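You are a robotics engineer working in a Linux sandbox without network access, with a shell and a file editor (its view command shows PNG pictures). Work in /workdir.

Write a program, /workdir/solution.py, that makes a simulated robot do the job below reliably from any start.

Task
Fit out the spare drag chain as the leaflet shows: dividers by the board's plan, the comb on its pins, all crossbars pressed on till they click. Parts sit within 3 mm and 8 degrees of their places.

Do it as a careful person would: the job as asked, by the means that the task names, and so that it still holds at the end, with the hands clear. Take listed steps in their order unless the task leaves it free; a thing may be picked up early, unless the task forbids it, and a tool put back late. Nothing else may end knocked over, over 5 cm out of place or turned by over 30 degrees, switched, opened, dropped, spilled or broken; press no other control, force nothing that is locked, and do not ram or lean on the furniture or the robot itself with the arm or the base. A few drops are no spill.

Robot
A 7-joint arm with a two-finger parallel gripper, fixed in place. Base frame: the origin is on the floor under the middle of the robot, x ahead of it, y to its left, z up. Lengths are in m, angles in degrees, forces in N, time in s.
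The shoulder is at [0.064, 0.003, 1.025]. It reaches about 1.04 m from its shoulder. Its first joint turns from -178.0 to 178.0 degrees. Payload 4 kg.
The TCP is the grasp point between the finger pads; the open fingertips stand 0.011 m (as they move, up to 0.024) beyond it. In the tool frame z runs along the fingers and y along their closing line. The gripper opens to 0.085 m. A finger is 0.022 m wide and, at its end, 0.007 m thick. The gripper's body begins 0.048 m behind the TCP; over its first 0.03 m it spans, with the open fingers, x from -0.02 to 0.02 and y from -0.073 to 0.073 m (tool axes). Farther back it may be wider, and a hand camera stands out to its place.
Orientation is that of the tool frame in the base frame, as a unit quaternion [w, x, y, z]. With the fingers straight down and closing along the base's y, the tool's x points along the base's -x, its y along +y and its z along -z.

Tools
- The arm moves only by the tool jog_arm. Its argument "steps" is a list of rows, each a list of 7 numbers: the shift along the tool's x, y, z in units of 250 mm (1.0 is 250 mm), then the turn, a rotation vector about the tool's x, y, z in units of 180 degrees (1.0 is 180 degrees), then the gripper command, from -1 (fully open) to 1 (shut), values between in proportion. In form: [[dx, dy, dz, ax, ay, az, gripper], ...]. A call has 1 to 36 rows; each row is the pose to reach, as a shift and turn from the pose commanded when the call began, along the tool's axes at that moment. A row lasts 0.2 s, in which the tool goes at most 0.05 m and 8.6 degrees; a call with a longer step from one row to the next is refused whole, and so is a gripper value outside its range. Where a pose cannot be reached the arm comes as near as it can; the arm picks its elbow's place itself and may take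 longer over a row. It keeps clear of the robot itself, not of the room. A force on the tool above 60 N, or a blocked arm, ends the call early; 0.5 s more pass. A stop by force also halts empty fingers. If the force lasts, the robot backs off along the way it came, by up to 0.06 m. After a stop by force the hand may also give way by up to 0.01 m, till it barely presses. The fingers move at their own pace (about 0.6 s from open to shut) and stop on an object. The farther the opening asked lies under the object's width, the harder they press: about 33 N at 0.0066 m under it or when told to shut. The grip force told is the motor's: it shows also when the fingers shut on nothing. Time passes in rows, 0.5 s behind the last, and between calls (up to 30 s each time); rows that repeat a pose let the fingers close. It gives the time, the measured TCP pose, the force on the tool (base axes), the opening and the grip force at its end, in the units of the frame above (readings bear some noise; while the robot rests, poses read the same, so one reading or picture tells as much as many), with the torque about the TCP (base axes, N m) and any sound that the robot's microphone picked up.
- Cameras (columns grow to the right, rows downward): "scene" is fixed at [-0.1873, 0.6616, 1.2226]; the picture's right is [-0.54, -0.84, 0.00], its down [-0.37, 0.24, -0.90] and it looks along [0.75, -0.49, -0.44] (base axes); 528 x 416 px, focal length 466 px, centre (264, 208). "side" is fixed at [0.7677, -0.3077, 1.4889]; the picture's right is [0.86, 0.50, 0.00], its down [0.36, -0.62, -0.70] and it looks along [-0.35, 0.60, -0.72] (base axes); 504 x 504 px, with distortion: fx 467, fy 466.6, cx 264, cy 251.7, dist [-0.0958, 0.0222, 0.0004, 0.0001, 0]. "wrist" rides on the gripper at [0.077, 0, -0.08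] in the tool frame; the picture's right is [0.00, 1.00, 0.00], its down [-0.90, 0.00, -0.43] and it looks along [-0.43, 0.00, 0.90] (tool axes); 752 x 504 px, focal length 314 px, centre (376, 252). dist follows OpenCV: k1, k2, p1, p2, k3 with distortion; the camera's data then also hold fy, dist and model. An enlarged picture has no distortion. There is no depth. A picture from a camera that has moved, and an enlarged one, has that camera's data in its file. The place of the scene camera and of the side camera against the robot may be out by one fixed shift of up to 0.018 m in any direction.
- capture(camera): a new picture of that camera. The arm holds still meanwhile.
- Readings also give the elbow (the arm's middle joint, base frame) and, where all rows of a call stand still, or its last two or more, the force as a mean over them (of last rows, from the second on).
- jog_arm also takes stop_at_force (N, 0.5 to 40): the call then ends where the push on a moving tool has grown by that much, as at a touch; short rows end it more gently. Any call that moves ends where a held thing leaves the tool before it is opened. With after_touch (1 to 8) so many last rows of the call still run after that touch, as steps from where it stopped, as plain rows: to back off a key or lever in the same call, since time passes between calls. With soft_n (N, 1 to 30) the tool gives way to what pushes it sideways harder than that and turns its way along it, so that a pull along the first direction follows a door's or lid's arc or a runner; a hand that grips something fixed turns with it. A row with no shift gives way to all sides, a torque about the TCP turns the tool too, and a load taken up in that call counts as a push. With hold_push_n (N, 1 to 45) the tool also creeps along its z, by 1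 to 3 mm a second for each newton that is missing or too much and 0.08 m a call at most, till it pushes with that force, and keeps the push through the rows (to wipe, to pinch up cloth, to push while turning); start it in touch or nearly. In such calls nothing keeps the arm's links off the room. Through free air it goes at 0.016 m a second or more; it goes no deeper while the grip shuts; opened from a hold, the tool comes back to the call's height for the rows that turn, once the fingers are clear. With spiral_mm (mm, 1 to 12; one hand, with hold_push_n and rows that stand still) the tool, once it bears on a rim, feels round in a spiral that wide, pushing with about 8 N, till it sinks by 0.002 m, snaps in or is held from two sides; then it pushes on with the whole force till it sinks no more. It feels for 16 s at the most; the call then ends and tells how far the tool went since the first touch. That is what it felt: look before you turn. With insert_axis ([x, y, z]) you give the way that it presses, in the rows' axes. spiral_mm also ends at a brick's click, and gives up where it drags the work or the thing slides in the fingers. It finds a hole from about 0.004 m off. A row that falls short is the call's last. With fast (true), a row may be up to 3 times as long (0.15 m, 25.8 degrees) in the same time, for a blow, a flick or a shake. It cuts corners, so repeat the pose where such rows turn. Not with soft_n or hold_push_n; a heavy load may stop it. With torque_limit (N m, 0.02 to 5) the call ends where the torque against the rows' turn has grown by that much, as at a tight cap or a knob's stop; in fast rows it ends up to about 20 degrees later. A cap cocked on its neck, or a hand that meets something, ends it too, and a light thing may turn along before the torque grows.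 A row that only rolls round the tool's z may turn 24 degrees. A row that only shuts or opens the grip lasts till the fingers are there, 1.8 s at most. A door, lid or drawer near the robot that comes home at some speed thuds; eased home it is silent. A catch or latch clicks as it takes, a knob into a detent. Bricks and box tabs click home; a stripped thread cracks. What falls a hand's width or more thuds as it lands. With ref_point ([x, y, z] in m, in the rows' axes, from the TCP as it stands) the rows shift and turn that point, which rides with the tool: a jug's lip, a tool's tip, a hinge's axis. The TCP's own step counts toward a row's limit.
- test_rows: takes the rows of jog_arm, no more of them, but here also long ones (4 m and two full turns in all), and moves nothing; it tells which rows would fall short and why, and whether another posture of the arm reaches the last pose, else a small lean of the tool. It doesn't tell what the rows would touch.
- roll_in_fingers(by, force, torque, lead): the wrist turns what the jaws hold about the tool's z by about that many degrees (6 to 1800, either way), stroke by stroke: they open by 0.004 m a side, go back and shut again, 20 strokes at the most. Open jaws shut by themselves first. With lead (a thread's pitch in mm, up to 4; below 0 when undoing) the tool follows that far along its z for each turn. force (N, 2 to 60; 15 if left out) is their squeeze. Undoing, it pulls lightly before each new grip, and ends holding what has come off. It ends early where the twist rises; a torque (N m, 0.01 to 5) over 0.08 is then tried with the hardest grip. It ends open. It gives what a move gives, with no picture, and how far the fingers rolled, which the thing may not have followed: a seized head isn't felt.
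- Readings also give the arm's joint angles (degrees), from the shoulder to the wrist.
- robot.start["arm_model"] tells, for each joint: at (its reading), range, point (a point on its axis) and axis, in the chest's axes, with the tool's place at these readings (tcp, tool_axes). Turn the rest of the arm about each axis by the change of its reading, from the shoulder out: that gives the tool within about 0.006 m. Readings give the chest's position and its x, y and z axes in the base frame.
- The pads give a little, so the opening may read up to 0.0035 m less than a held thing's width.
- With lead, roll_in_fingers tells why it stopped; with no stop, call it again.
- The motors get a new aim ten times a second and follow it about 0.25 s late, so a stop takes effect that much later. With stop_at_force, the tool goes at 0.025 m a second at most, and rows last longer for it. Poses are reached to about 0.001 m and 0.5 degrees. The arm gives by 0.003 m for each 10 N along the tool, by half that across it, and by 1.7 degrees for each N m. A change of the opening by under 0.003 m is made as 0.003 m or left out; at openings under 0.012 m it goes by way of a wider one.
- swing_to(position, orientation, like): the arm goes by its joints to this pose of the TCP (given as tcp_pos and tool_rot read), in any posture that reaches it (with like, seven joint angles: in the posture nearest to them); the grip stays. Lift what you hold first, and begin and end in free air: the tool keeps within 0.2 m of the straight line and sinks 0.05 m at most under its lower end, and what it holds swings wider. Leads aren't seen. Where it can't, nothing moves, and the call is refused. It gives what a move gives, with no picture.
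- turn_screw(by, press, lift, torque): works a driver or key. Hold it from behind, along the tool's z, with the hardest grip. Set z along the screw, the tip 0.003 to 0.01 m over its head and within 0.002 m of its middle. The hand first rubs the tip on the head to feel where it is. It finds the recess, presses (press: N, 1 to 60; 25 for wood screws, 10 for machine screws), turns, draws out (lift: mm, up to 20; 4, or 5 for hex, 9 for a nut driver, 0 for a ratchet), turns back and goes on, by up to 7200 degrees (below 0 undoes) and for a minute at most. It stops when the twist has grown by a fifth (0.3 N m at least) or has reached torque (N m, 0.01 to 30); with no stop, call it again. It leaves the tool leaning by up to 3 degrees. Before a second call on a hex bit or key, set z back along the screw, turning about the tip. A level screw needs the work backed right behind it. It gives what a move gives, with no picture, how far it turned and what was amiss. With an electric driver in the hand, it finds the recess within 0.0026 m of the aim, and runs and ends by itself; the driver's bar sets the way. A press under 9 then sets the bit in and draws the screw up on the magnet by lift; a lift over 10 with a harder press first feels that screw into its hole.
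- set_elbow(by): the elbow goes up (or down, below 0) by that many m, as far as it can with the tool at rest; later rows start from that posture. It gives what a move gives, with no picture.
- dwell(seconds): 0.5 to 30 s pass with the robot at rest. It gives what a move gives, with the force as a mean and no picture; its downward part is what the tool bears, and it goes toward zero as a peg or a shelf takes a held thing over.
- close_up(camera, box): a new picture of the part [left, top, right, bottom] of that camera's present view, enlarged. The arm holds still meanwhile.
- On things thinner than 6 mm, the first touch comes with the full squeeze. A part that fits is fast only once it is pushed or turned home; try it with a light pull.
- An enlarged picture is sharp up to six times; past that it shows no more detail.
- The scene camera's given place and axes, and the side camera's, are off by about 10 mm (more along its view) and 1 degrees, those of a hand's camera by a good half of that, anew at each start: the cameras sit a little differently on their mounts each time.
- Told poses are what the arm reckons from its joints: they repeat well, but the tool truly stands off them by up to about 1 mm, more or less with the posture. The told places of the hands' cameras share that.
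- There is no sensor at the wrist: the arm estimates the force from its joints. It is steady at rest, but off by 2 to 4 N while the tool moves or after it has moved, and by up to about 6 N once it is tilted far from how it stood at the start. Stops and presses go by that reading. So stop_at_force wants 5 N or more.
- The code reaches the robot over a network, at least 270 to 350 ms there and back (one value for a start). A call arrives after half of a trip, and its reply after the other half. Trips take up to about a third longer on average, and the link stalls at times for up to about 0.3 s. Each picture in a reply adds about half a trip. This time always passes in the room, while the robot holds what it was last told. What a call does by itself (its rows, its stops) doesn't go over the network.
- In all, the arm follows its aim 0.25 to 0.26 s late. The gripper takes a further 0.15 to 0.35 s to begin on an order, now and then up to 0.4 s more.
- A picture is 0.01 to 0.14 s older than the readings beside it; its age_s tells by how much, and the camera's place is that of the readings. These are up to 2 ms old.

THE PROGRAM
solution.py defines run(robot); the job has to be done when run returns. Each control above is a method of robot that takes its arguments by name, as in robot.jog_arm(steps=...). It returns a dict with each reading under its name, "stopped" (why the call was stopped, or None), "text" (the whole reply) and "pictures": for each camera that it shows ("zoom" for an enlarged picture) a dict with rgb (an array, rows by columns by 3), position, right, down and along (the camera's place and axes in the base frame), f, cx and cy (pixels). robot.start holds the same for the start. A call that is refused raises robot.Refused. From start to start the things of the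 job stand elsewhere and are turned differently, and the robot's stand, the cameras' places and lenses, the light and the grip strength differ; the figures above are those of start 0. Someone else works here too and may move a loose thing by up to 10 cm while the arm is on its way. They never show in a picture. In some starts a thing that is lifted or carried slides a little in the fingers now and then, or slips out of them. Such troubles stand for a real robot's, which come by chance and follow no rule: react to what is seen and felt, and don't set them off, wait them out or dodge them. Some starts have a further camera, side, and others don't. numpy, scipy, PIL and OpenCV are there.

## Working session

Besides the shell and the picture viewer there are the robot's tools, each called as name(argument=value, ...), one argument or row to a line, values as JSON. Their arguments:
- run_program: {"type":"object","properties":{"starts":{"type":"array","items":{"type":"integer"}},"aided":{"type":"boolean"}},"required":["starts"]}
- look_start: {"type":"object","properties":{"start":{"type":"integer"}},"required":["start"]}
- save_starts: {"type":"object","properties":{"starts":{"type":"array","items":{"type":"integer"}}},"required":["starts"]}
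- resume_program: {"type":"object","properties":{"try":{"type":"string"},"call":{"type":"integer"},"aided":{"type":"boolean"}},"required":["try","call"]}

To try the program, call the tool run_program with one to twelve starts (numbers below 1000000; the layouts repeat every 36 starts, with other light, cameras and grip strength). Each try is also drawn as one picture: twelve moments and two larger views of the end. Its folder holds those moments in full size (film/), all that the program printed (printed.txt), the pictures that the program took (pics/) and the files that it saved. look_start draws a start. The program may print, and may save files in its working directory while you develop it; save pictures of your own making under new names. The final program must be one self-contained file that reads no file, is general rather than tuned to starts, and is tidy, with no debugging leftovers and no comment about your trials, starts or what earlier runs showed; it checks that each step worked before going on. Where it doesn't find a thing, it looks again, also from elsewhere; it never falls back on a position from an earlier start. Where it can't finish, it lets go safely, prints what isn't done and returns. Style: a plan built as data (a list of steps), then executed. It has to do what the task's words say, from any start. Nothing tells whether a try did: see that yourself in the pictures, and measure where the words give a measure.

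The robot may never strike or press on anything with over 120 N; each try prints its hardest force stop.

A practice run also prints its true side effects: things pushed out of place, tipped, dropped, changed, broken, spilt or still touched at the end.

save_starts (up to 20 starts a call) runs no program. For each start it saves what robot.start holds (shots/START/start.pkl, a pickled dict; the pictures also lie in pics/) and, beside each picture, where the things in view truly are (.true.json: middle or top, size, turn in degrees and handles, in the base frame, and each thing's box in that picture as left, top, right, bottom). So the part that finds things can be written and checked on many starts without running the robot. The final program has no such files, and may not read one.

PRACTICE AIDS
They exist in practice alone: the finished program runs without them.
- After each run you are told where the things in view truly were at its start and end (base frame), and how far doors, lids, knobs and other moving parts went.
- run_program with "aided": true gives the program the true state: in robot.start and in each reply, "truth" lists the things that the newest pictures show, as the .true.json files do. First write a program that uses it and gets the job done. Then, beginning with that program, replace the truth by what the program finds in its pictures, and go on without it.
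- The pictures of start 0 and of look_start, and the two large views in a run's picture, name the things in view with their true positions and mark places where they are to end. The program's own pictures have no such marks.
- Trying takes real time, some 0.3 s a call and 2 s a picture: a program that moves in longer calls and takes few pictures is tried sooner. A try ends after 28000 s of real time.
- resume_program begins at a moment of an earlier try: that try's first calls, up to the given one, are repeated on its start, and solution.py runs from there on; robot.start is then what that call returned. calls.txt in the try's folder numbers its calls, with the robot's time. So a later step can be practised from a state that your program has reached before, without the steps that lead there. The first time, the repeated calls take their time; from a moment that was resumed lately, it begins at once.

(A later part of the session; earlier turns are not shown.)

```bash
cd /workdir && cat src/a_head* src/b_model* src/c_view*
```

```text
"""Fit out the spare drag chain: dividers by the board's plan, the comb, then the crossbars.

Lengths are in mm and angles in degrees; metres appear only in calls to the robot.
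The kit frame has its origin in the middle of the board's top, u (x) along the chain from
link 1 to link 6, v (y) from the plan label toward the leaflet, and z up.
"""
from contextlib import suppress
from dataclasses import dataclass, field, replace
from functools import lru_cache
from itertools import product

import cv2
import numpy as np
from scipy.ndimage import gaussian_filter1d, map_coordinates
from scipy.optimize import least_squares
from scipy.spatial.transform import Rotation


class Trouble(Exception):
    """A step did not work out."""


# ---------------------------------------------------------------- geometry

UP = np.array([0.0, 0.0, 1.0])
DOWN = np.diag([1.0, -1.0, -1.0])       # fingers down, hand camera on the +x side


def vec(*values):
    return np.array(values, float)


def turn(axis, angle):
    return Rotation.from_euler(axis, angle, degrees=True).as_matrix()


def spin(rotvec):
    return Rotation.from_rotvec(rotvec, degrees=True).as_matrix()


def rotvec_of(R):
    return Rotation.from_matrix(R).as_rotvec(degrees=True)


def wrap(angle):
    return (angle + 180.0) % 360.0 - 180.0


def azimuth(v):
    return float(np.degrees(np.arctan2(v[1], v[0])))


def angle_between(a, b):
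    return float(np.degrees(np.arctan2(np.linalg.norm(np.cross(a, b)), np.dot(a, b))))


def unit(v):
    return v / np.linalg.norm(v, axis=-1, keepdims=True)


def corners(xs, ys, zs):
    return np.array(list(product(xs, ys, zs)), float)


class Pose:
    """A rigid transform; `a @ b` chains two, `a(points)` maps points."""

    def __init__(self, p=(0, 0, 0), R=np.eye(3)):
        self.p, self.R = np.array(p, float), np.array(R, float)

    def __matmul__(self, other):
        return Pose(self(other.p), self.R @ other.R)

    def __call__(self, points):
        return np.asarray(points, float) @ self.R.T + self.p

    def inv(self):
        return Pose(-self.R.T @ self.p, self.R.T)

    def shifted(self, by):
        return Pose(self.p + by, self.R)

    def nudged(self, x):
        """Moved by x[:3] and turned by x[3:], both in its own axes."""
        return self @ Pose(x[:3], spin(x[3:6]))


def misalignment(a, b):
    return float(np.linalg.norm(rotvec_of(a.R.T @ b.R)))


def lean_of(tool):
    return angle_between(tool.R[:, 2], -UP)


class Solids:
    """A set of boxes, each given by its pose and its half sizes."""

    def __init__(self, boxes):
        self.boxes = list(boxes)
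        self.p = np.reshape([pose.p for pose, _ in self.boxes], (-1, 1, 3))
        self.R = np.reshape([pose.R for pose, _ in self.boxes], (-1, 3, 3))
        self.half = np.reshape([half for _, half in self.boxes], (-1, 1, 3))

    @classmethod
    def spanning(cls, spans):
        """From rows of (x from, x to, y from, y to, z from, z to)."""
        spans = np.reshape(spans, (-1, 3, 2))
        return cls((Pose(span.mean(1)), np.ptp(span, axis=1) / 2) for span in spans)

    def __add__(self, other):
        return Solids(self.boxes + other.boxes)

    def grown(self, by):
        return Solids((pose, half + by) for pose, half in self.boxes)

    def at(self, frame):
        return Solids((frame @ pose, half) for pose, half in self.boxes)

    def gap(self, points):
        """The least distance of the points from the boxes, below 0 inside of one."""
        local = self.R.transpose(0, 2, 1) @ points.T - (self.p @ self.R).transpose(0, 2, 1)
        return float((np.abs(local) - self.half.transpose(0, 2, 1)).max(1).min(initial=np.inf))

    def hide(self, points, eye):
        """For each point, whether a box lies between it and the eye."""
        start, ray = (points - self.p) @ self.R, (eye - points) @ self.R + 1e-9
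        a, b = (-self.half - start) / ray, (self.half - start) / ray
        enter, leave = np.minimum(a, b).max(-1), np.maximum(a, b).min(-1)
        return np.any((enter < leave) & (leave > 0.01) & (enter < 1), axis=0)

    def surface(self, step):
        """Points all over the boxes' faces."""
        points = []
        for pose, half in self.boxes:
            grid = corners(*(np.linspace(-h, h, int(2 * h / step) + 2) for h in half))
            points.append(pose(grid[np.isclose(np.abs(grid), half).any(1)]))
        return np.concatenate(points)


# ---------------------------------------------------------------- the kit's dimensions

BENCH_HEIGHT = 750.0                     # where the search for the board begins
BENCH_Z = -9.0                           # bench top in the kit frame
BOARD = (-310.0, 310.0, -150.0, 150.0)   # rectangles are (u from, u to, v from, v to)
SURROUNDINGS = (-420.0, 480.0, -240.0, 270.0)
LABEL, LABEL_Z = (-60.0, 140.0, -117.6, -42.6), 1.0
NAME_TAG = (-75.0, 75.0, -144.2, -128.2)
CELLS = list(product(range(6), range(2)))       # of the plan: (link, near or far slot)
CELL = (12.3, 6.65)
CELL_U = [-40.0 + 32.0 * k for k in range(6)]
CELL_V = [-89.1, -69.7]
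PLATE, PLATE_Z = (-165.0, 165.0, -15.0, 95.0), 12.0
CHAIN, CHAIN_Z = (-131.0, 131.0, 2.0, 78.0), 52.0
CHAIN_V = 40.0
LINK_U = [43.65 * (k - 2.5) for k in range(6)]
SLOT_V = [CHAIN_V - 11.0, CHAIN_V + 11.0]
FLOOR_Z = 20.5
NOTCH_Z = 46.2
PIN_U = -149.0
HOLDERS = list(product((-215.0, -265.0), (90.0, 5.0, -80.0)))
HOLDER_Z = 7.0
LEVELS = (BENCH_Z, 0.0, PLATE_Z, FLOOR_Z, CHAIN_Z)    # on which a loose part can lie


def cell_rect(link, row):
    u, v = CELL_U[link], CELL_V[row]
    return u - CELL[0], u + CELL[0], v - CELL[1], v + CELL[1]


def kit_solids():
    lugs = [CHAIN[0]] + [u + side for u in LINK_U for side in (-8.5, 8.5)] + [CHAIN[1]]
    spans = [(-900, 900, -400, 500, -90, BENCH_Z), (*BOARD, -20, 0), (*PLATE, 0, PLATE_Z),
             (-161, 161, 6, 74, 0, 16), (*CHAIN, 0, FLOOR_Z)]
    for wall in ((2, 8), (72, 78)):
        spans += [(*CHAIN[:2], *wall, 0, NOTCH_Z)]
        spans += [(*lug, *wall, 0, CHAIN_Z) for lug in zip(lugs[::2], lugs[1::2])]
    spans += [(PIN_U - 2.5, PIN_U + 2.5, v - 2.5, v + 2.5, 0, 32) for v in (CHAIN_V - 18, CHAIN_V + 18)]
    spans += [(u - 15.5, u + 15.5, v - 5.5, v + 5.5, -5, HOLDER_Z) for u, v in HOLDERS]
    return Solids.spanning(spans)


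KIT_SOLIDS = kit_solids()
YELLOWISH = Solids.spanning([(*cell_rect(*cell), 0, LABEL_Z) for cell in CELLS])

# The leaflet is a card that leans back behind the board; its frame lies in its lower edge.
LEAFLET_SLOPE = turn('x', 62)
LEAFLET_ROOM = Solids.spanning([(-225, 225, -5, 315, -150, 15)])
ANY_LEAFLET_ROOM = Solids.spanning([(-380, 380, -5, 315, -200, 0)]).at(Pose((0, 155, BENCH_Z), LEAFLET_SLOPE))

# How things look in the blue channel: a ground shade, then rectangles with theirs.
KIT_PATTERN = (125, [(PLATE, 140), (CHAIN, 45), (LABEL, 200), (NAME_TAG, 180)]
               + [(cell_rect(*cell), 55) for cell in CELLS])
LEAFLET_PATTERN = (
    200,
    [(drawing, 100) for drawing in (
        (-193, 68, 282, 299), (-190, -150, 190, 215), (-150, -108, 180, 206), (-66, -2, 158, 210), (1, 50, 170, 222),
        (50, 99, 158, 212), (100, 162, 167, 219), (103, 195, 133, 141), (-140, -102, 25, 75), (-92, -55, 55, 78),
        (-55, -15, 46, 72), (8, 50, 68, 94), (50, 92, 59, 86), (105, 196, 54, 86))]
    + [((u, u + 10, v, v + 21), 80) for u, v in ((-197, 253), (-96, 253), (2, 253), (101, 253), (-197, 121), (-97, 121))]
    + [(part, 35) for part in (
        (-26, -3, 253, 273), (72, 95, 253, 273), (171, 194, 253, 273), (-58, -42, 190, 216), (30, 45, 205, 219),
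        (53, 68, 188, 201), (141, 156, 191, 216), (-120, -111, 118, 142), (-157, -145, 53, 91))])


# ---------------------------------------------------------------- the parts

def contrast(a, b):
    return (a - b) / (a + b + 12)


@dataclass(eq=False)
class Kind:
    """A kind of part. Its frame lies in its middle, x along its length and z up as it is fitted."""
    name: str
    half: np.ndarray        # half sizes
    pieces: list            # the corners of the convex pieces that make it up
    tint: object            # of (red, green, blue), the board being grey: above 0 for its colour
    stances: list           # the turns in which it can lie
    ways: list              # the turns that leave it as it was
    grip_z: float           # the height at which it is gripped
    short_by: tuple         # how far short of a quarter turn it may be let go and still fall onto its next face

    def solid(self, pose):
        return Solids([(pose, self.half)])

    def height(self, R):
        """How high its middle stands over its lowest point."""
        return float(np.abs(R[2]) @ self.half)


HALF_TURN, FLIP = Pose(R=turn('z', 180)), Pose(R=turn('x', 180))
DIVIDER = Kind(
    'divider', vec(12, 2, 15.5),
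    [np.vstack([corners((-x, x), (-y, y), (-z, z))
                for x, y, z in ((12, 1.3, 14.7), (11.3, 2, 14.7), (10.7, 2, 15.3), (10.7, 1.3, 16))])],
    lambda r, g, b: np.minimum(contrast(g, b) - 0.22, 0.22 - np.abs(contrast(r, g) - 0.02)),
    [turn('x', roll) for roll in (0, 90)], [Pose(), HALF_TURN, FLIP, FLIP @ HALF_TURN], 0.0, ())
COMB = Kind(
    'comb', vec(27, 8, 13),
    [corners((-27, 27), (-8, 8), (-13, -1))]
    + [corners((x - 2, x + 2), (-8, 8), (-13, 13)) for x in (-25, -11, 0, 11, 25)],
    lambda r, g, b: np.min([contrast(r, b) - 0.24, 1.2 * contrast(r, g) - 0.5 * contrast(g, b) - 0.05,
                            contrast(g, b) - 0.25 * contrast(r, g)], 0),
    [turn('x', roll) for roll in (0, 90, -90, 180)], [Pose(), HALF_TURN], -2.0, (0, 15))
CROSSBAR = Kind(
    'crossbar', vec(38, 8, 5),
    [np.vstack([corners((-x, x), (-y, y), (z,)) for x, y, z in ((37.7, 7.7, -4.5), (38.2, 8, 5.8))])],
    lambda r, g, b: np.minimum(contrast(b, r) - 0.13, 1.6 * contrast(b, g) - 0.13),
    [turn('x', roll) for roll in (0, 90)], [Pose(), HALF_TURN], -1.0, (0, 15, 25))


@dataclass(eq=False)
class Part:
    kind: Kind
    pose: Pose
    stray: bool = False     # whether it has been dropped or moved
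    laid_out: bool = False  # whether it stands upright in a place that was chosen for it
    failures: int = 0
    misses: list = field(default_factory=list)      # tool poses at which a grasp failed


def solids_of(parts):
    return Solids((part.pose, part.kind.half) for part in parts)


@dataclass(eq=False)
class Seat:
    """A place for a part in the kit frame; it sinks `depth` into it, or is merely laid down."""
    kind: Kind
    pose: Pose
    depth: float = 0.0


ACROSS = turn('z', 90)
HOLDER_SEATS = [Seat(DIVIDER, Pose((u, v, 15.8)), HOLDER_Z) for u, v in HOLDERS]
SLOT_SEATS = {(link, row): Seat(DIVIDER, Pose((LINK_U[link], SLOT_V[row], 29.7)), 6.1) for link, row in CELLS}
COMB_SEAT = Seat(COMB, Pose((PIN_U, CHAIN_V, 29.0), ACROSS), 16.0)
NOTCH_SEATS = [Seat(CROSSBAR, Pose((u, CHAIN_V, 52.9), ACROSS), 4.2) for u in LINK_U]


# ---------------------------------------------------------------- pictures

class View:
    """One picture with its camera; `mount` corrects the camera's told place, `gains` its colour cast."""

    def __init__(self, picture, mount=Pose(), hand=Solids([]), gains=1.0):
        axes = np.column_stack([picture['right'], picture['down'], picture['along']])
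        self.told = Pose(1000 * np.array(picture['position']), Rotation.from_matrix(axes).as_matrix())
        self.camera = self.told @ mount
        self.rgb = np.asarray(picture['rgb'], np.float32)
        self.f = float(picture['f'])
        self.centre = vec(picture['cx'], picture['cy']) - 0.5
        self.size = vec(self.rgb.shape[1], self.rgb.shape[0])
        self.hand, self.gains = hand, gains
        self.tints = {}

    def tint(self, kind):
        if kind not in self.tints:
            self.tints[kind] = kind.tint(*cv2.GaussianBlur(self.rgb * self.gains, (0, 0), 0.8).transpose(2, 0, 1))
        return self.tints[kind]

    def scale(self, points):
        """The mm that a pixel covers at these points."""
        return (points - self.camera.p) @ self.camera.R[:, 2] / self.f

    def past_hand(self):
        """1 for the pixels that the hand leaves free, else 0."""
        free = np.ones(self.rgb.shape[:2], np.float32)
        for pose, half in self.hand.boxes:
            pixels = np.clip(self.project(pose(corners(*zip(-half, half)))), -1e5, 1e5)
            cv2.fillConvexPoly(free, cv2.convexHull(pixels.astype(np.int32)), 0)
        return free

    def project(self, points):
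        q = (points - self.camera.p) @ self.camera.R
        return self.centre + self.f * q[..., :2] / np.maximum(q[..., 2:], 1.0)

    def inside(self, pixels, margin=2.0):
        return np.all((pixels >= margin) & (pixels <= self.size - 1 - margin), axis=-1)

    def from_above(self, image, frame, rect, z, cell):
        """The image redrawn on a level grid of the frame: rows along v, columns along u."""
        u, v = np.meshgrid(np.arange(rect[0], rect[1], cell), np.arange(rect[2], rect[3], cell))
        pixels = self.project(frame(np.stack([u, v, np.full_like(u, z)], -1))).astype(np.float32)
        pixels = np.clip(pixels, -10, self.size.astype(np.float32) + 10)
        drawn = cv2.remap(image, pixels[..., 0], pixels[..., 1], cv2.INTER_LINEAR)
        return drawn, self.inside(pixels, 0.0)


def sample(image, pixels):
    return map_coordinates(image, [pixels[..., 1], pixels[..., 0]], order=1, mode='nearest')
```

```bash
cd /workdir && cat src/d_kit* src/e_parts* src/f_hand*
```

```text
# ---------------------------------------------------------------- finding the board

def draw_pattern(pattern, rect, cell):
    """The rect of a pattern as a picture with pixels of this size."""
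    ground, patches = pattern
    u, v = np.meshgrid(*((np.arange(4 * len(np.arange(low, high, cell))) - 1.5) * cell / 4 + low
                         for low, high in (rect[:2], rect[2:])))
    drawing = np.full(u.shape, ground, np.float32)
    for (u0, u1, v0, v1), shade in patches:
        drawing[(u >= u0) & (u < u1) & (v >= v0) & (v < v1)] = shade
    return cv2.resize(drawing, None, fx=0.25, fy=0.25, interpolation=cv2.INTER_AREA)


def fine_detail(image, cell):
    """Local contrast alone: large light and dark areas and the exposure drop out."""
    image = np.sqrt(image + 5)
    detail = image - cv2.GaussianBlur(image, (0, 0), 10.0 / cell)
    return detail / np.sqrt(cv2.GaussianBlur(detail ** 2, (0, 0), 20.0 / cell) + 0.5)


def match_pattern(view, pattern, rect, frames, reach, cell):
    """Slide the pattern's rect by up to `reach` (u, v) about each frame; gives the best score and frame."""
    reach = cell * np.round(np.array(reach) / cell)
    wide = np.array(rect) + np.repeat(reach, 2) * (-1, 1, -1, 1)
    drawing = fine_detail(draw_pattern(pattern, rect, cell), cell)
    blue = cv2.GaussianBlur(view.rgb[..., 2], (0, 0), 0.8)
    best = (-1.0, frames[0])
    for frame in frames:
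        drawn, seen = view.from_above(blue, frame, wide, LABEL_Z, cell)
        drawn[~seen] = blue.mean()
        grain = np.indices(drawn.shape).sum(0) % 2 * 0.2        # keeps blank areas from scoring
        scores = cv2.matchTemplate(fine_detail(drawn, cell) + grain.astype(np.float32), drawing, cv2.TM_CCOEFF_NORMED)
        _, score, _, at = cv2.minMaxLoc(scores)
        if score > best[0]:
            best = (score, frame @ Pose((*(np.array(at) * cell - reach), 0)))
    return best


def spot_kit(view, near, reach):
    """Search a picture for the board at any turn; gives the score and the rough kit frame."""
    rect = (-90, 155, -150, 30)
    frames = [Pose(near, turn('z', yaw)) for yaw in range(0, 360, 5)]
    _, frame = match_pattern(view, KIT_PATTERN, rect, frames, (reach, reach), 5.0)
    frames = [frame @ Pose(R=turn('z', yaw)) for yaw in range(-4, 5)]
    return match_pattern(view, KIT_PATTERN, rect, frames, (12, 12), 2.5)


def spot_leaflet(view, kit):
    """Search a picture for the leaflet behind the board; gives the score and its frame."""
    frames = [kit @ Pose((0, v, BENCH_Z), turn('z', yaw) @ LEAFLET_SLOPE)
              for v, yaw in product(range(150, 360, 5), range(-30, 31, 3))]
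    return match_pattern(view, LEAFLET_PATTERN, (-204, 204, 8, 284), frames, (200, 0), 4.0)


def label_edges():
    """Points on the printed edges of the labels, and the directions from light to dark there."""
    points, normals = [], []
    rects = [(LABEL, 1), (NAME_TAG, 1)] + [(cell_rect(*cell), -1) for cell in CELLS]
    for (u0, u1, v0, v1), sign in rects:
        for u in np.linspace(u0 + 3, u1 - 3, int((u1 - u0) / 6)):
            points += [(u, v0, LABEL_Z), (u, v1, LABEL_Z)]
            normals += [(0, -sign, 0), (0, sign, 0)]
        for v in np.linspace(v0 + 3, v1 - 3, int((v1 - v0) / 4)):
            points += [(u0, v, LABEL_Z), (u1, v, LABEL_Z)]
            normals += [(-sign, 0, 0), (sign, 0, 0)]
    return np.array(points, float), np.array(normals, float)


def measure_edges(view, kit, reach):
    """Find the labels' edges near where the kit frame puts them.

    Gives kit points, the pixels at which they are seen and the directions across them."""
    points, normals = label_edges()
    offsets = np.linspace(-reach, reach, 31)
    along = np.cross(normals, UP)
    grid = (points[:, None, None] + offsets[:, None, None] * normals[:, None, None]
            + np.linspace(-1.5, 1.5, 5)[:, None] * along[:, None, None])
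    pixels = view.project(kit(grid))
    profile = sample(cv2.GaussianBlur(view.rgb[..., 2], (0, 0), 0.8), pixels).mean(2)
    drop = np.maximum(profile[:, :-2] - profile[:, 2:], 0)
    weight = np.maximum(drop - 0.6 * drop.max(1, keepdims=True), 0) + 1e-9
    offset = weight @ offsets[1:-1] / weight.sum(1)
    spread = np.sqrt((weight * (offsets[1:-1] - offset[:, None]) ** 2).sum(1) / weight.sum(1))
    light, dark = profile[:, :8].mean(1), profile[:, -8:].mean(1)
    good = (view.inside(pixels).all((1, 2)) & (light > 1.1 * dark) & (light > 0.4 * np.percentile(light, 90))
            & (np.abs(offset) < 0.75 * reach) & (spread < 0.35 * reach))
    found = points[good] + offset[good, None] * normals[good]
    seen = view.project(kit(found))
    tangent = view.project(kit(found + along[good])) - seen
    across = tangent[:, ::-1] * (1, -1) / np.linalg.norm(tangent, axis=1, keepdims=True)
    return points[good], seen, across


def fit_labels(views, guesses, mount):
    """Fit the kit frame and the camera's mount to the labels in these views.

    Each view has its own first guess of the frame. Gives the frame, the mount and, for each
    view, the share of the label's edge points that agree."""
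    kit, start = guesses[0], mount
    prior = vec(8, 8, 8, 1, 1, 1)

    def state(x):
        return guesses[0] @ Pose(x[:3], turn('z', x[3])), start.nudged(x[4:] * prior)

    def misfits(x, edges):
        kit, mount = state(x)
        out = []
        for view, (points, seen, across) in zip(views, edges):
            view.camera = view.told @ mount
            out.append(((view.project(kit(points)) - seen) * across).sum(1) * view.scale(kit(points)))
        return out

    x = np.zeros(10)
    for stage, reach in enumerate((3.5, 2.5, 2.0)):
        edges = [measure_edges(view, kit if stage else guess, reach) for view, guess in zip(views, guesses)]
        x = least_squares(lambda x: np.concatenate(misfits(x, edges) + [0.01 * x[:4], 0.3 * x[4:]]),
                          x, loss='soft_l1', f_scale=0.3).x
        kit, mount = state(x)
        errors = misfits(x, edges)
    total = len(label_edges()[0])
    return kit, mount, [np.sum(np.abs(e) < 0.8) / total for e in errors]


def white_balance(views, kit):
    """The gains that turn the board's top grey."""
    drawn = [view.from_above(view.rgb, kit, (-160, 260, -145, -25), 0, 4.0) for view in views]
    colours = np.vstack([image[seen] for image, seen in drawn])
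    colours = colours[(colours.min(1) > 50) & (colours.max(1) < 245)]
    return np.median(colours.mean(1, keepdims=True) / colours, axis=0).astype(np.float32)


def read_cells(views, kit):
    """The plan's cells: True for yellow, False for dark, None where a part hides the cell."""
    cells = {}
    for cell in CELLS:
        u0, u1, v0, v1 = cell_rect(*cell)
        points = kit(corners(np.linspace(u0 + 2, u1 - 2, 12), np.linspace(v0 + 2, v1 - 2, 6), (LABEL_Z,)))
        yellow = dark = 0
        for view in views:
            pixels = view.project(points)
            bare = view.inside(pixels) & (sample(view.past_hand(), pixels) > 0.99)
            for kind in (COMB, CROSSBAR):
                bare &= sample(cv2.dilate(view.tint(kind), np.ones((5, 5))), pixels) < 0
            tinted = sample(view.tint(DIVIDER), pixels) > 0
            yellow, dark = yellow + np.sum(bare & tinted), dark + np.sum(bare & ~tinted)
        cells[cell] = yellow > dark if abs(yellow - dark) > 15 + 0.4 * (yellow + dark) else None
    return cells


def marked_cells(cells):
    """The cells that take a divider, or None if hidden ones leave that open: there is one for each holder."""
    yellow = [cell for cell in CELLS if cells[cell]]
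    possible = [cell for cell in CELLS if cells[cell] is None or cells[cell]]
    if len(yellow) in (len(HOLDERS), len(possible)):
        return yellow
    return possible if len(possible) == len(HOLDERS) else None


# ---------------------------------------------------------------- finding the parts

@dataclass
class Clutter:
    """What spoils a part's outline: solids in front of it, and things of its own colour anywhere in line."""
    solids: Solids
    twins: Solids

    def spoil(self, points, view):
        eye = view.camera.p
        return (self.solids + view.hand).hide(points, eye) | self.twins.hide(3 * points - 2 * eye, eye)


def outline(kind, pose, view):
    """Points on the part's outline in this view, in its own frame, and the outward directions there."""
    points, normals, hulls = [], [], []
    scale = view.scale(pose.p)
    for piece in kind.pieces:
        pixels = view.project(pose(piece))
        order = cv2.convexHull(pixels.astype(np.float32), returnPoints=False).ravel()
        sides = pixels[np.roll(order, -1)] - pixels[order]
        outward = unit(sides[:, ::-1] * (1, -1))
        hulls.append((pixels[order], outward))
        for a, b, side, normal in zip(piece[order], piece[np.roll(order, -1)], sides, outward):
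            count = int(np.linalg.norm(side) * scale / 1.3)
            points += [a + (b - a) * (k + 0.5) / count for k in range(count)]
            normals += [normal] * count
    points, normals = np.reshape(points, (-1, 3)), np.reshape(normals, (-1, 2))
    beside = view.project(pose(points)) + normals * 0.5 / scale
    free = np.all([((beside[:, None] - start) * outward).sum(2).max(1) > 0 for start, outward in hulls], 0)
    return points[free], normals[free]


def match_outline(kind, pose, view, clutter, reach):
    """For the outline points in sight: the points, their directions, the nearest pixels at which
    the part's colour ends, and whether there is one within reach."""
    points, normals = outline(kind, pose, view)
    pixels = view.project(pose(points))
    inset = pose(points * (1 - 0.5 / kind.half))
    seen = view.inside(pixels) & ~clutter.spoil(inset, view)
    points, normals, pixels = points[seen], normals[seen], pixels[seen]
    offsets = np.linspace(-1, 1, 41) * max(reach / view.scale(pose.p), 2.0)
    profile = sample(view.tint(kind), pixels[:, None] + offsets[:, None] * normals[:, None])
    before, after = profile[:, :-1], profile[:, 1:]
    crossing = offsets[:-1] + (offsets[1] - offsets[0]) * before / np.maximum(before - after, 1e-9)
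    crossing[(before <= 0) | (after > 0)] = 1e6
    nearest = crossing[np.arange(len(points)), np.abs(crossing).argmin(1)]
    return points, normals, pixels + nearest[:, None] * normals, nearest < 1e6


def agreement(kind, pose, views, clutter):
    """The share of the outline in sight that the pictures bear out, from 0 to 1."""
    merit, count = 0.0, 0
    for view in views:
        points, _, edge, _ = match_outline(kind, pose, view, clutter, 2.0)
        scale = view.scale(pose.p)
        error = np.linalg.norm(edge - view.project(pose(points)), axis=1) * scale
        merit += np.exp(-0.5 * (error / (0.4 + 0.6 * scale)) ** 2).sum()
        count += len(points)
    return merit / max(count, 15)


def fit_pose(kind, guess, views, clutter, slack=(8, 8, 8, 12, 12, 12), reaches=(8, 6, 4, 3, 2, 1.2)):
    """Draw the part's outline onto its colour's edges; `slack` is the guess's likely error in its own
    axes. Gives the pose and its agreement."""
    x, slack = np.zeros(6), vec(*slack)
    for reach in reaches:
        matches = []
        for view in views:
            points, normals, edge, found = match_outline(kind, guess.nudged(x), view, clutter, reach)
            matches.append((view, points[found], normals[found], edge[found]))

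        def misfits(x):
            pose = guess.nudged(x)
            return np.concatenate([((view.project(pose(points)) - edge) * normals).sum(1) * view.scale(pose.p)
                                   for view, points, normals, edge in matches])

        for _ in range(4):
            error = misfits(x)
            slope = np.column_stack([misfits(x + step) - error for step in 0.01 * np.eye(6)]) / 0.01
            weighted = slope.T / (1 + (error / (0.25 * reach)) ** 2) / (0.4 * reach) ** 2
            x = x - np.linalg.solve(weighted @ slope + np.diag(slack ** -2), weighted @ error + x / slack ** 2)
    pose = guess.nudged(x)
    return pose, agreement(kind, pose, views, clutter)


def footprint(half, yaw, cell):
    """A filter that answers with 1 to a patch of these half sizes standing alone."""
    steps = np.arange(-int(np.hypot(*half) / cell) - 3, int(np.hypot(*half) / cell) + 4) * cell
    beyond = (np.abs(np.stack(np.meshgrid(steps, steps), -1) @ turn('z', yaw)[:2, :2]) - half).max(-1)
    core, rim = beyond < 0.1, (beyond > 2.0) & (beyond < 6.0)
    return (core / core.sum() - 0.7 * rim / rim.sum()).astype(np.float32)


def spot_parts(kind, views, kit, rect, cell=2.0):
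    """Places in the rect at which all views show a patch like this kind of part.

    Gives, the likeliest place first, a list of rough poses for each: one for each stance."""
    layers = [np.dstack([(view.tint(kind) > 0).astype(np.float32), view.past_hand()]) for view in views]
    maps = []
    for stance in kind.stances:
        half, best = np.abs(stance[:2]) @ kind.half, None
        for z in np.array(LEVELS) + kind.height(stance):
            drawn = np.array([view.from_above(layer, kit, rect, z, cell)[0] for view, layer in zip(views, layers)])
            seen = drawn[..., 1] > 0.99
            patch = np.where(seen, drawn[..., 0], 1).min(0) * np.choose(np.minimum(seen.sum(0), 2), (0, 0.8, 1))
            for yaw in range(0, 180, 12):
                score = cv2.filter2D(patch.astype(np.float32), -1, footprint(half, yaw, cell)) - z / 1000
                found = np.stack(np.broadcast_arrays(score, z, yaw))
                best = found if best is None else np.where(score > best[0], found, best)
        maps.append(best)
    maps = np.array(maps)
    u, v = np.meshgrid(np.arange(rect[0], rect[1], cell), np.arange(rect[2], rect[3], cell))
    places = []
    while maps[:, 0].max() > 0.4 and len(places) < 16:
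        stance, row, column = np.unravel_index(maps[:, 0].argmax(), maps[:, 0].shape)
        offsets = np.stack([u - u[row, column], v - v[row, column]], -1) @ turn('z', maps[stance, 2, row, column])[:2, :2]
        near = np.all(np.abs(offsets) < np.abs(kind.stances[stance][:2]) @ kind.half * (1.3, 1) + 6, axis=-1)
        poses = []
        for R, (score, z, yaw) in zip(kind.stances, maps):
            at = np.unravel_index(np.where(near, score, -9).argmax(), score.shape)
            poses.append(kit @ Pose((u[at], v[at], z[at]), turn('z', yaw[at]) @ R))
        places.append(poses)
        maps[:, 0, near] = 0
    return places


def best_fit(kind, guesses, views, clutter):
    """The best of the fits from these guesses, and its agreement."""
    fits = [fit_pose(kind, guess, views, clutter) for guess in guesses]
    return max(fits, key=lambda fit: fit[1])


def is_solid(kind, pose, views):
    """Whether the colour fills the middle too, as that of two printed cells does not."""
    middles = [(view, view.project(pose.p)[None]) for view in views]
    return any(view.inside(pixel)[0] and sample(view.tint(kind), pixel)[0] > 0 for view, pixel in middles)


def is_claimed(pose, parts, views):
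    """Whether one of these parts already accounts for the patch of colour at this pose."""
    return any(solids_of(parts).hide((2 * pose.p - view.camera.p)[None], view.camera.p)[0]
               for view in views if view.inside(view.project(pose.p)))


def ribs_seen(pose, views):
    """How clearly the views show ribs on a crossbar's face, were it lying so; about 1 for a bare face."""
    height = CROSSBAR.half[2]
    ribbed, plain = [], []
    for view, end in product(views, (1, -1)):
        grid = corners(end * np.arange(8, 34, 0.15), np.linspace(-4, 4, 25), (height,)).reshape(-1, 25, 3)
        pixels = view.project(pose(grid))
        if view.inside(pixels).all() and angle_between(view.camera.p - pose.p, pose.R[:, 2]) < 65:
            profile = np.log(sample(view.rgb.sum(2), pixels).mean(1) + 10)
            dips = (gaussian_filter1d(profile, 5) - gaussian_filter1d(profile, 1)) ** 2
            ribbed.append(dips[-70:-5].mean())
            plain.append(dips[5:70].mean())
    return np.sqrt(np.sum(ribbed) / np.sum(plain)) if ribbed else None


# ---------------------------------------------------------------- the hand

FULL_OPENING = 85.0
PAD = corners(np.arange(-10.5, 11), (0,), np.arange(-25.5, 0))      # a point for each mm2, from the fingertip
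HAND_BODY = Solids.spanning([
    (-24, 24, -77, 77, -90, -44), (-42, 42, -42, 42, -160, -66), (-61, -38, -22, 22, -140, -84),
    (60, 106, -22, 22, -120, -69), (30, 86, -50, 50, -210, -86), (-55, 55, -55, 55, -340, -150)]).surface(14.0)


def tip_reach(opening):
    """How far the fingertips stand beyond the TCP; they swing on 57 mm links."""
    return 23.7 - 0.91 * (57.15 - np.sqrt(57.15 ** 2 - (opening / 2 - 5) ** 2))


def fingers(narrow, wide):
    """The room that the fingers take up between two openings: tips, shafts, links and knuckles."""
    tip, spans = tip_reach(narrow), []
    for half_width, thickness, z0, z1 in ((11, 7, tip - 6.5, tip), (11, 13.5, tip - 38, tip - 6.5),
                                          (15, 33, tip - 58, tip - 38), (19, 50 - 0.2 * wide, -70, tip - 58)):
        spans += [(-half_width, half_width, narrow / 2, wide / 2 + thickness, z0, z1),
                  (-half_width, half_width, -wide / 2 - thickness, -narrow / 2, z0, z1)]
    return Solids.spanning(spans)


@lru_cache(maxsize=None)
def finger_points(narrow, wide):
    boxes = fingers(narrow, wide).boxes
    return np.vstack([Solids(boxes[:4]).surface(4.0), Solids(boxes[4:]).surface(8.0)])


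@dataclass
class Grasp:
    tool: Pose              # in the part's frame
    width: float
    opening: float          # on the way in

    @property
    def release(self):
        return self.width + 8.4

    def drawn_back(self, by):
        return replace(self, tool=self.tool @ Pose((0, 0, -by)))


def pad_area(kind, grasp):
    """The mm2 of the part's side that a pad covers."""
    pad = grasp.tool(PAD + tip_reach(grasp.width) * UP)
    return int(np.all(np.abs(pad) <= kind.half, axis=1).sum())


def frailty(kind, grasp):
    """The cost of a small hold."""
    return min((100 / pad_area(kind, grasp)) ** 2, 10 + 200 / pad_area(kind, grasp))


def all_grasps(kind):
    """The deepest grasps across each of the part's axes, from all round, each with its cost."""
    for axis, sign, pitch, room in product((1, 0, 2), (1, -1), range(-180, 180, 5), (8.0, 4.5, 2.5)):
        y = sign * np.eye(3)[axis]
        z = spin(pitch * y) @ -np.eye(3)[1 if axis == 2 else 2]
        width = 2 * kind.half[axis]
        place = kind.grip_z * (axis != 2) * UP + (5.5 - tip_reach(width)) * z
        grasp = Grasp(Pose(place, np.column_stack([np.cross(y, z), y, z])), width, min(width + 2 * room, FULL_OPENING))
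        yield grasp, (1.5, 0.0, 1.0 + 6.0 * (kind is DIVIDER))[axis] + 8.0 / room - 1.0
```

```bash
cd /workdir && cat src/g_arm* src/h_bench*
```

```text
# ---------------------------------------------------------------- the arm

class Arm:
    """Moves in absolute poses, and knows what the arm can reach."""

    def __init__(self, robot):
        self.robot = robot
        self.opening = FULL_OPENING
        self.clicks = 0
        self.read(robot.start)
        self.aim = self.tool
        model = robot.start['arm_model']
        joints = 1000 * np.array(model['point'])
        self.shoulder = vec(*joints[0][:2], joints[1][2]) + 1000 * np.array(robot.start['chest position'])
        self.upper_arm = np.linalg.norm(joints[3] - joints[1])
        self.forearm = np.linalg.norm(joints[5] - joints[3])
        self.hand = np.linalg.norm(1000 * np.array(model['tcp']) - joints[5])

    def read(self, reply):
        w, x, y, z = reply['tool_rot']
        self.tool = Pose(1000 * np.array(reply['tcp_pos']), Rotation.from_quat([x, y, z, w]).as_matrix())
        self.width = 1000 * reply['width']
        self.joints = reply['joint angles']
        self.force = np.array(reply['contact_force'], float)
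        self.clicks += any(sound in str(reply.get('heard')) for sound in ('snap', 'click'))

    def bearing(self, point):
        return azimuth(point - self.shoulder)

    def heading(self, pose):
        """The side on which the hand camera stands; 0 is away from the robot."""
        level = pose.R[:, 0] + np.cross(UP, pose.R[:, 1])
        return wrap(azimuth(level) - self.bearing(pose.p))

    def strain(self, pose):
        """0 for an easy pose, 1 and more for one at or past the arm's limits."""
        to_wrist = pose.p - self.hand * pose.R[:, 2] - self.shoulder
        span = np.linalg.norm(to_wrist)
        stretch = (span / (self.upper_arm + self.forearm) - 0.93) / 0.05
        if stretch >= 1:
            return stretch
        lift = np.arccos(np.clip((self.upper_arm ** 2 + span ** 2 - self.forearm ** 2)
                                 / (2 * self.upper_arm * span), -1, 1))
        side = unit(np.cross(to_wrist, UP))
        forearm = to_wrist - spin(np.degrees(lift) * side) @ to_wrist * self.upper_arm / span
        bend = angle_between(forearm, pose.R[:, 2]) * np.sign(np.cross(pose.R[:, 2], forearm) @ side)
        shoulder = angle_between(to_wrist, UP) - np.degrees(lift)
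        return max(0.0, stretch, (330 - span) / 60, (25 - shoulder) / 15, (30 - bend) / 18, (bend - 100) / 12,
                   (abs(self.heading(pose)) - 120) / 35)

    def is_wound_up(self):
        """Whether the elbow has wandered far from its plain place, toward a joint's end stop."""
        return self.joints[1] < 0 or abs(self.joints[0] - self.bearing(self.tool.p)) > 85

    def swing(self, goal):
        """Go by the joints into the plain elbow-up posture."""
        x, y, z, w = Rotation.from_matrix(goal.R).as_quat().tolist()
        like = [self.bearing(goal.p), 20.0, 0.0, 80.0, 0.0, 70.0, self.heading(goal)]
        self.read(self.robot.swing_to(position=(goal.p / 1000).tolist(), orientation=[w, x, y, z], like=like))
        self.aim = self.tool

    def path(self, start, goal, pace=45.0):
        """Poses for the rows from start to goal; the wrist never rolls through its end stop."""
        roll = self.heading(goal) - self.heading(start) + wrap(self.bearing(goal.p) - self.bearing(start.p))
        lean = rotvec_of((turn('z', roll) @ start.R).T @ goal.R)
        count = int(max(np.linalg.norm(goal.p - start.p) / pace, (abs(roll) + np.linalg.norm(lean)) / 8)) + 1
        return [Pose(start.p + t * (goal.p - start.p), turn('z', t * roll) @ start.R @ spin(t * lean))
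                for t in np.arange(1, count + 1) / count]

    def follow(self, poses, pushing=False, **options):
        """Run through the poses; False if the arm was stopped or fell short.

        In free air the measured pose then serves as the aim; while pushing, the two differ."""
        grip = float(np.clip(1 - 2 * self.opening / FULL_OPENING, -1, 1))
        for first in range(0, len(poses), 30):
            chunk = poses[first:first + 30]
            steps = [self.aim.inv() @ pose for pose in chunk]
            rows = [[*(step.p / 250).tolist(), *(rotvec_of(step.R) / 180).tolist(), grip] for step in steps]
            reply = self.robot.jog_arm(steps=rows, **options)
            self.read(reply)
            if reply['stopped'] or 'out of reach' in reply['text']:
                self.aim = self.tool
                return False
            self.aim = chunk[-1]
        if not pushing:
            self.aim = self.tool
        return True

    def go(self, goal, pace=45.0, **options):
        return self.follow(self.path(self.aim, goal, pace) + [goal], **options)

    def settle_at(self, goal, pace=45.0, **options):
        """Go there and take out what is left of the error."""
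        arrived = self.go(goal, pace, **options)
        for _ in range(2):
            if arrived and (np.linalg.norm(self.tool.p - goal.p) > 0.35 or misalignment(self.tool, goal) > 0.4):
                arrived = self.go(goal)
        return arrived

    def set_opening(self, opening):
        """Open or shut the fingers, and wait till they stand still."""
        self.opening = opening
        for _ in range(3):
            before = self.width
            self.follow([self.aim] * 3)
            if abs(self.width - before) < 0.3 or abs(self.width - opening) < 1.5:
                break


# ---------------------------------------------------------------- moving about and looking

SEARCH_HEIGHT = 1110.0      # of the TCP, above all that stands on the bench
SURVEY_TARGETS = ((-190, -70), (30, 0), (250, -70), (270, 90))


class Bench:
    """What is known of the bench, and the moves and looks that keep it known."""

    def __init__(self, robot):
        self.robot, self.arm = robot, Arm(robot)
        self.start_view = View(robot.start['pictures']['wrist'])
        self.eye = self.arm.tool.inv() @ self.start_view.told
        self.mount, self.gains = Pose(), 1.0
        self.kit = self.leaflet = None
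        self.loose = []
        self.fitted = {}
        self.held = self.grasp = None

    def others(self, part, kind=None):
        """The parts that lie on the bench or sit in the chain, apart from this one."""
        return [other for other in self.loose + list(self.fitted.values())
                if other not in (part, self.held) and kind in (None, other.kind)]

    def obstacles(self, part=None):
        return KIT_SOLIDS.at(self.kit) + solids_of(self.others(part))

    def clutter(self, part):
        twins = solids_of(self.others(part, part.kind))
        if part.kind is DIVIDER:
            twins += YELLOWISH.at(self.kit)
        return Clutter(self.obstacles(part), twins.grown(1.5))

    def clearance(self, tool, solids, narrow, wide, load=np.empty((0, 3))):
        """How far the hand, with its fingers between these openings, stays from the solids and the leaflet."""
        points = tool(np.vstack([finger_points(narrow, wide), HAND_BODY, load]))
        leaflet = LEAFLET_ROOM.at(self.leaflet) if self.leaflet else ANY_LEAFLET_ROOM.at(self.kit)
        return min(solids.gap(points[points[:, 2] < self.kit.p[2] + 100]), leaflet.gap(points))

    def move(self, goal, pace, **options):
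        arrived = self.arm.go(goal, pace, **options)
        self.check_hold()
        return arrived

    def way_to(self, goal):
        """Poses that lead up as far as is needed, across, and down to the goal."""
        arm, solids = self.arm, self.obstacles()
        narrow, wide = sorted((round(arm.width), round(self.grasp.width if self.held else arm.opening)))
        load = self.held.kind.solid(self.grasp.tool.inv()).surface(6.0) if self.held else np.empty((0, 3))
        best = (-np.inf, None, None)
        for lift, back in product((0, 10, 20, 35, 50, 65, 80, 100, 130, 170), (0, 40)):
            level = min(arm.aim.p[2], goal.p[2]) + lift
            up, over = (Pose((*end.p[:2], max(end.p[2], level)) - back * self.kit.R[:, 1], end.R)
                        for end in (arm.aim, goal))
            if lift >= back:
                gap = min(self.clearance(pose, solids, narrow, wide, load) for pose in arm.path(up, over, 15.0))
                best = max(best, (min(gap, 12.0), up, over), key=lambda way: way[0])
                if gap >= 12:
                    break
        _, up, over = best
        return arm.path(arm.aim, up) + [up] + arm.path(up, over) + [over] + arm.path(over, goal, 25.0) + [goal]

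    def travel(self, goal):
        for attempt in range(3):
            if not self.held and (self.arm.is_wound_up() or attempt == 2):
                self.swing_above(self.arm.bearing(self.arm.aim.p))
            arrived = self.arm.follow(self.way_to(goal))
            self.check_hold()
            if arrived:
                return
        raise Trouble('the arm did not get there')

    def rise(self, height):
        self.arm.go(Pose((*self.arm.aim.p[:2], max(self.arm.aim.p[2], height)), self.arm.aim.R), 25.0)

    def swing_above(self, bearing, pitch=-10):
        """Take up the plain posture at this bearing, high over the bench."""
        arm, R = self.arm, turn('z', wrap(bearing))
        goal = Pose(arm.shoulder * (1, 1, 0) + R @ vec(480, 0, SEARCH_HEIGHT), R @ turn('y', pitch) @ DOWN)
        self.rise(SEARCH_HEIGHT)
        if arm.tool.p[2] < SEARCH_HEIGHT - 20:
            arm.go(Pose(goal.p, arm.aim.R), 25.0)
        arm.swing(goal)

    def check_hold(self):
        """Notice if the held part has gone; it will be looked for under the hand."""
        if self.held and self.arm.width < min(0.5 * self.grasp.width, 2 * self.held.kind.half.min() - 2):
            part, self.held = self.held, None
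            pose = self.arm.tool @ self.grasp.tool.inv()
            part.pose, part.stray = Pose((*pose.p[:2], self.kit.p[2] + PLATE_Z), pose.R), True
            raise Trouble(f'a {part.kind.name} slipped out of the fingers')

    def picture(self, target=None, radius=None):
        """From where the hand stands: all that it sees, or enlarged to `radius` round the target."""
        whole = self.start_view
        middle, half = whole.size / 2, whole.size / 2
        if target is not None:
            seen = (self.arm.tool @ self.eye @ self.mount).inv()(target)
            half = half * np.clip(radius * whole.f / seen[2] / half[1], 1 / 6, 1)
            middle = np.clip(whole.centre + whole.f * seen[:2] / seen[2], half, whole.size - half)
        reply = self.robot.close_up(camera='wrist', box=[*(middle - half).tolist(), *(middle + half).tolist()])
        width = max(self.arm.width, 0.0)
        return View(reply['pictures']['zoom'], self.mount, fingers(width, width).at(self.arm.tool), self.gains)

    def viewpoint(self, target, distance, sight, heading):
        """The tool pose from which the target is seen along `sight`, well above the fingertips."""
        line = self.eye.R @ unit(vec(0, -0.22, 1))
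        R = turn('z', self.arm.bearing(target) + heading) @ DOWN
        for wanted in (-UP, sight):
            axis = np.cross(R @ line, wanted)
            R = spin(axis / (np.linalg.norm(axis) + 1e-12) * angle_between(R @ line, wanted)) @ R
        return Pose(target - distance * sight - R @ self.eye.p, R)

    def look(self, target, distance, slant, radius=None, heading=None):
        """Picture the target from above, moved aside by `slant` times the distance if the arm can."""
        heading = self.arm.heading(self.arm.aim) if heading is None else heading
        outward = turn('z', self.arm.bearing(target))[:, 0]
        options = []
        for side, inward, farther in product(range(-120, 121, 15), (0, 0.2, 0.4, 0.7, -0.2, -0.4), (0, 40)):
            tool = self.viewpoint(target, distance + farther, unit(inward * outward - slant - UP), side)
            strain = self.arm.strain(tool)
            if strain < 0.9:
                options.append((3 * strain ** 2 + 5 * abs(inward) + abs(side - heading) / 100 + farther / 40, tool))
        solids = self.obstacles()
        for _, tool in sorted(options, key=lambda option: option[0]):
            if self.clearance(tool, solids, 0, FULL_OPENING) > 15:
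                self.travel(tool)
                return self.picture(target, radius) if radius else self.picture()
        raise Trouble('there is no place to look from')

    def two_views(self, pose, radius):
        """Close pictures of a part from either side, a little toward its ends."""
        slant = turn('z', azimuth(pose.R[:, 0])) @ vec(0.2, 0.33, 0)
        if (self.arm.tool(self.eye.p) - pose.p) @ slant < 0:
            slant = -slant
        return [self.look(pose.p, 190.0, side * slant, radius) for side in (1, -1)]

    def spot_board(self, first):
        """Look down from high up, at this bearing and then to its sides, till the board shows."""
        for offset, pitch in product((0, 40, -40, 80, -80), (-10, -35)):
            self.swing_above(first + offset, pitch)
            view = self.picture()
            height = self.kit.p[2] if self.kit else BENCH_HEIGHT
            score, kit = spot_kit(view, vec(*view.camera.p[:2], height), 500)
            if score > 0.55:
                return kit
        raise Trouble('the board is not to be seen')

    def label_views(self):
        """Pictures of the plan from four sides, and the kit frame as each of them shows it."""
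        views, frames = [], []
        outward = turn('z', self.arm.bearing(self.kit.p))[:, 0]
        for u, heading, slant in ((-30, 0, -0.1), (40, 75, 0.1), (110, 0, 0.3), (40, -75, -0.3)):
            views.append(self.look(self.kit((u, -85, 0)), 240.0, slant * outward, 140.0, heading))
            turns = [self.kit @ Pose(R=turn('z', yaw)) for yaw in range(-2, 3)]
            frames.append(match_pattern(views[-1], KIT_PATTERN, (-70, 150, -150, -35), turns, (25, 25), 1.0)[1])
        return views, frames

    def wide_views(self):
        return [self.look(self.kit((u, v, 0)), 380.0, np.zeros(3), heading=0) for u, v in SURVEY_TARGETS]

    def locate_board(self, bearing):
        """Fit the kit frame, and the hand camera's mount with it, to pictures of the labels.

        Gives the close and the wide pictures."""
        for _ in range(3):
            self.kit = self.spot_board(bearing)
            close, frames = self.label_views()
            kit, mount, shares = fit_labels(close, frames, self.mount)
            if np.median(shares) > 0.5:
                self.kit, self.mount = kit, mount
                wide = self.wide_views()
                self.kit, self.mount, _ = fit_labels(close + wide, [kit] * len(close + wide), mount)
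                self.gains = white_balance(wide, self.kit)
                for view in close + wide:
                    view.gains = self.gains
                return close, wide
        raise Trouble("the board's labels cannot be made out")

    def locate_leaflet(self):
        """Until it is found, the hand keeps out of all the room in which it may stand."""
        for u in (0, 120, -120):
            view = self.look(self.kit((u, 280, 100)), 420.0, -0.6 * self.kit.R[:, 1], heading=0)
            score, leaflet = spot_leaflet(view, self.kit)
            if score > 0.33:
                self.leaflet = leaflet
                break

    def follow_board(self):
        """See whether the board has moved; if so find it again, and move what it carries with it."""
        before = self.kit
        view = self.look(before((40, -85, 0)), 240.0, np.zeros(3), 140.0)
        kit, _, shares = fit_labels([view], [before], self.mount)
        if shares[0] < 0.4 or np.linalg.norm((kit.p - before.p)[:2]) > 1.5 or misalignment(kit, before) > 0.6:
            self.locate_board(self.arm.bearing(before.p))
            for part in self.others(None):
                if Solids.spanning([(*BOARD, 0, 100)]).at(before).gap(part.pose.p[None]) < 0:
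                    part.pose = self.kit @ before.inv() @ part.pose

    def survey(self, kind, views, stray=False):
        """Add the parts of this kind that the views show to the loose ones, unless they are known."""
        for guesses in spot_parts(kind, views, self.kit, SURROUNDINGS):
            part, known = Part(kind, guesses[0], stray), self.others(None, kind)
            if not is_claimed(part.pose, known, views):
                part.pose, merit = best_fit(kind, guesses, views, self.clutter(part))
                if merit > 0.5 and is_solid(kind, part.pose, views) and not is_claimed(part.pose, known, views):
                    self.loose.append(part)

    def inspect(self, part):
        """Measure a loose part's pose from close by; False if it is not there."""
        kind, others = part.kind, self.others(part, part.kind)
        margin = 70 if part.stray else 22
        for _ in range(4):
            views = self.two_views(part.pose, kind.half[0] + margin)
            u, v, _ = self.kit.inv()(part.pose.p)
            places = spot_parts(kind, views, self.kit, (u - 100, u + 100, v - 100, v + 100))
            guesses = [part.pose] + next((place for place in places if not is_claimed(place[0], others, views)), [])
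            pose, merit = best_fit(kind, guesses, views, self.clutter(part))
            if merit < 0.4 or not is_solid(kind, pose, views):
                return False
            shift, part.pose = np.linalg.norm(pose.p - part.pose.p), pose
            if shift < 15 and merit > 0.6 and margin == 22:
                if kind is CROSSBAR:
                    self.find_ribs(part, views)
                return True
            margin = 22
        return False

    def find_ribs(self, bar, views):
        """Turn a crossbar's frame so that z points out of its ribbed face."""
        for side in (1, -1, 0):
            for pose in (bar.pose, bar.pose @ FLIP):
                ribs = ribs_seen(pose, views)
                if ribs is not None:
                    bar.pose = pose if ribs > 3 else pose @ FLIP
                    return
            if side:
                face = unit(np.cross(bar.pose.R[:, 0], UP))
                toward_robot = np.sign(face @ (self.arm.shoulder - bar.pose.p))
                views = [self.look(bar.pose.p, 190.0, 0.8 * side * toward_robot * face, 55.0)]
```

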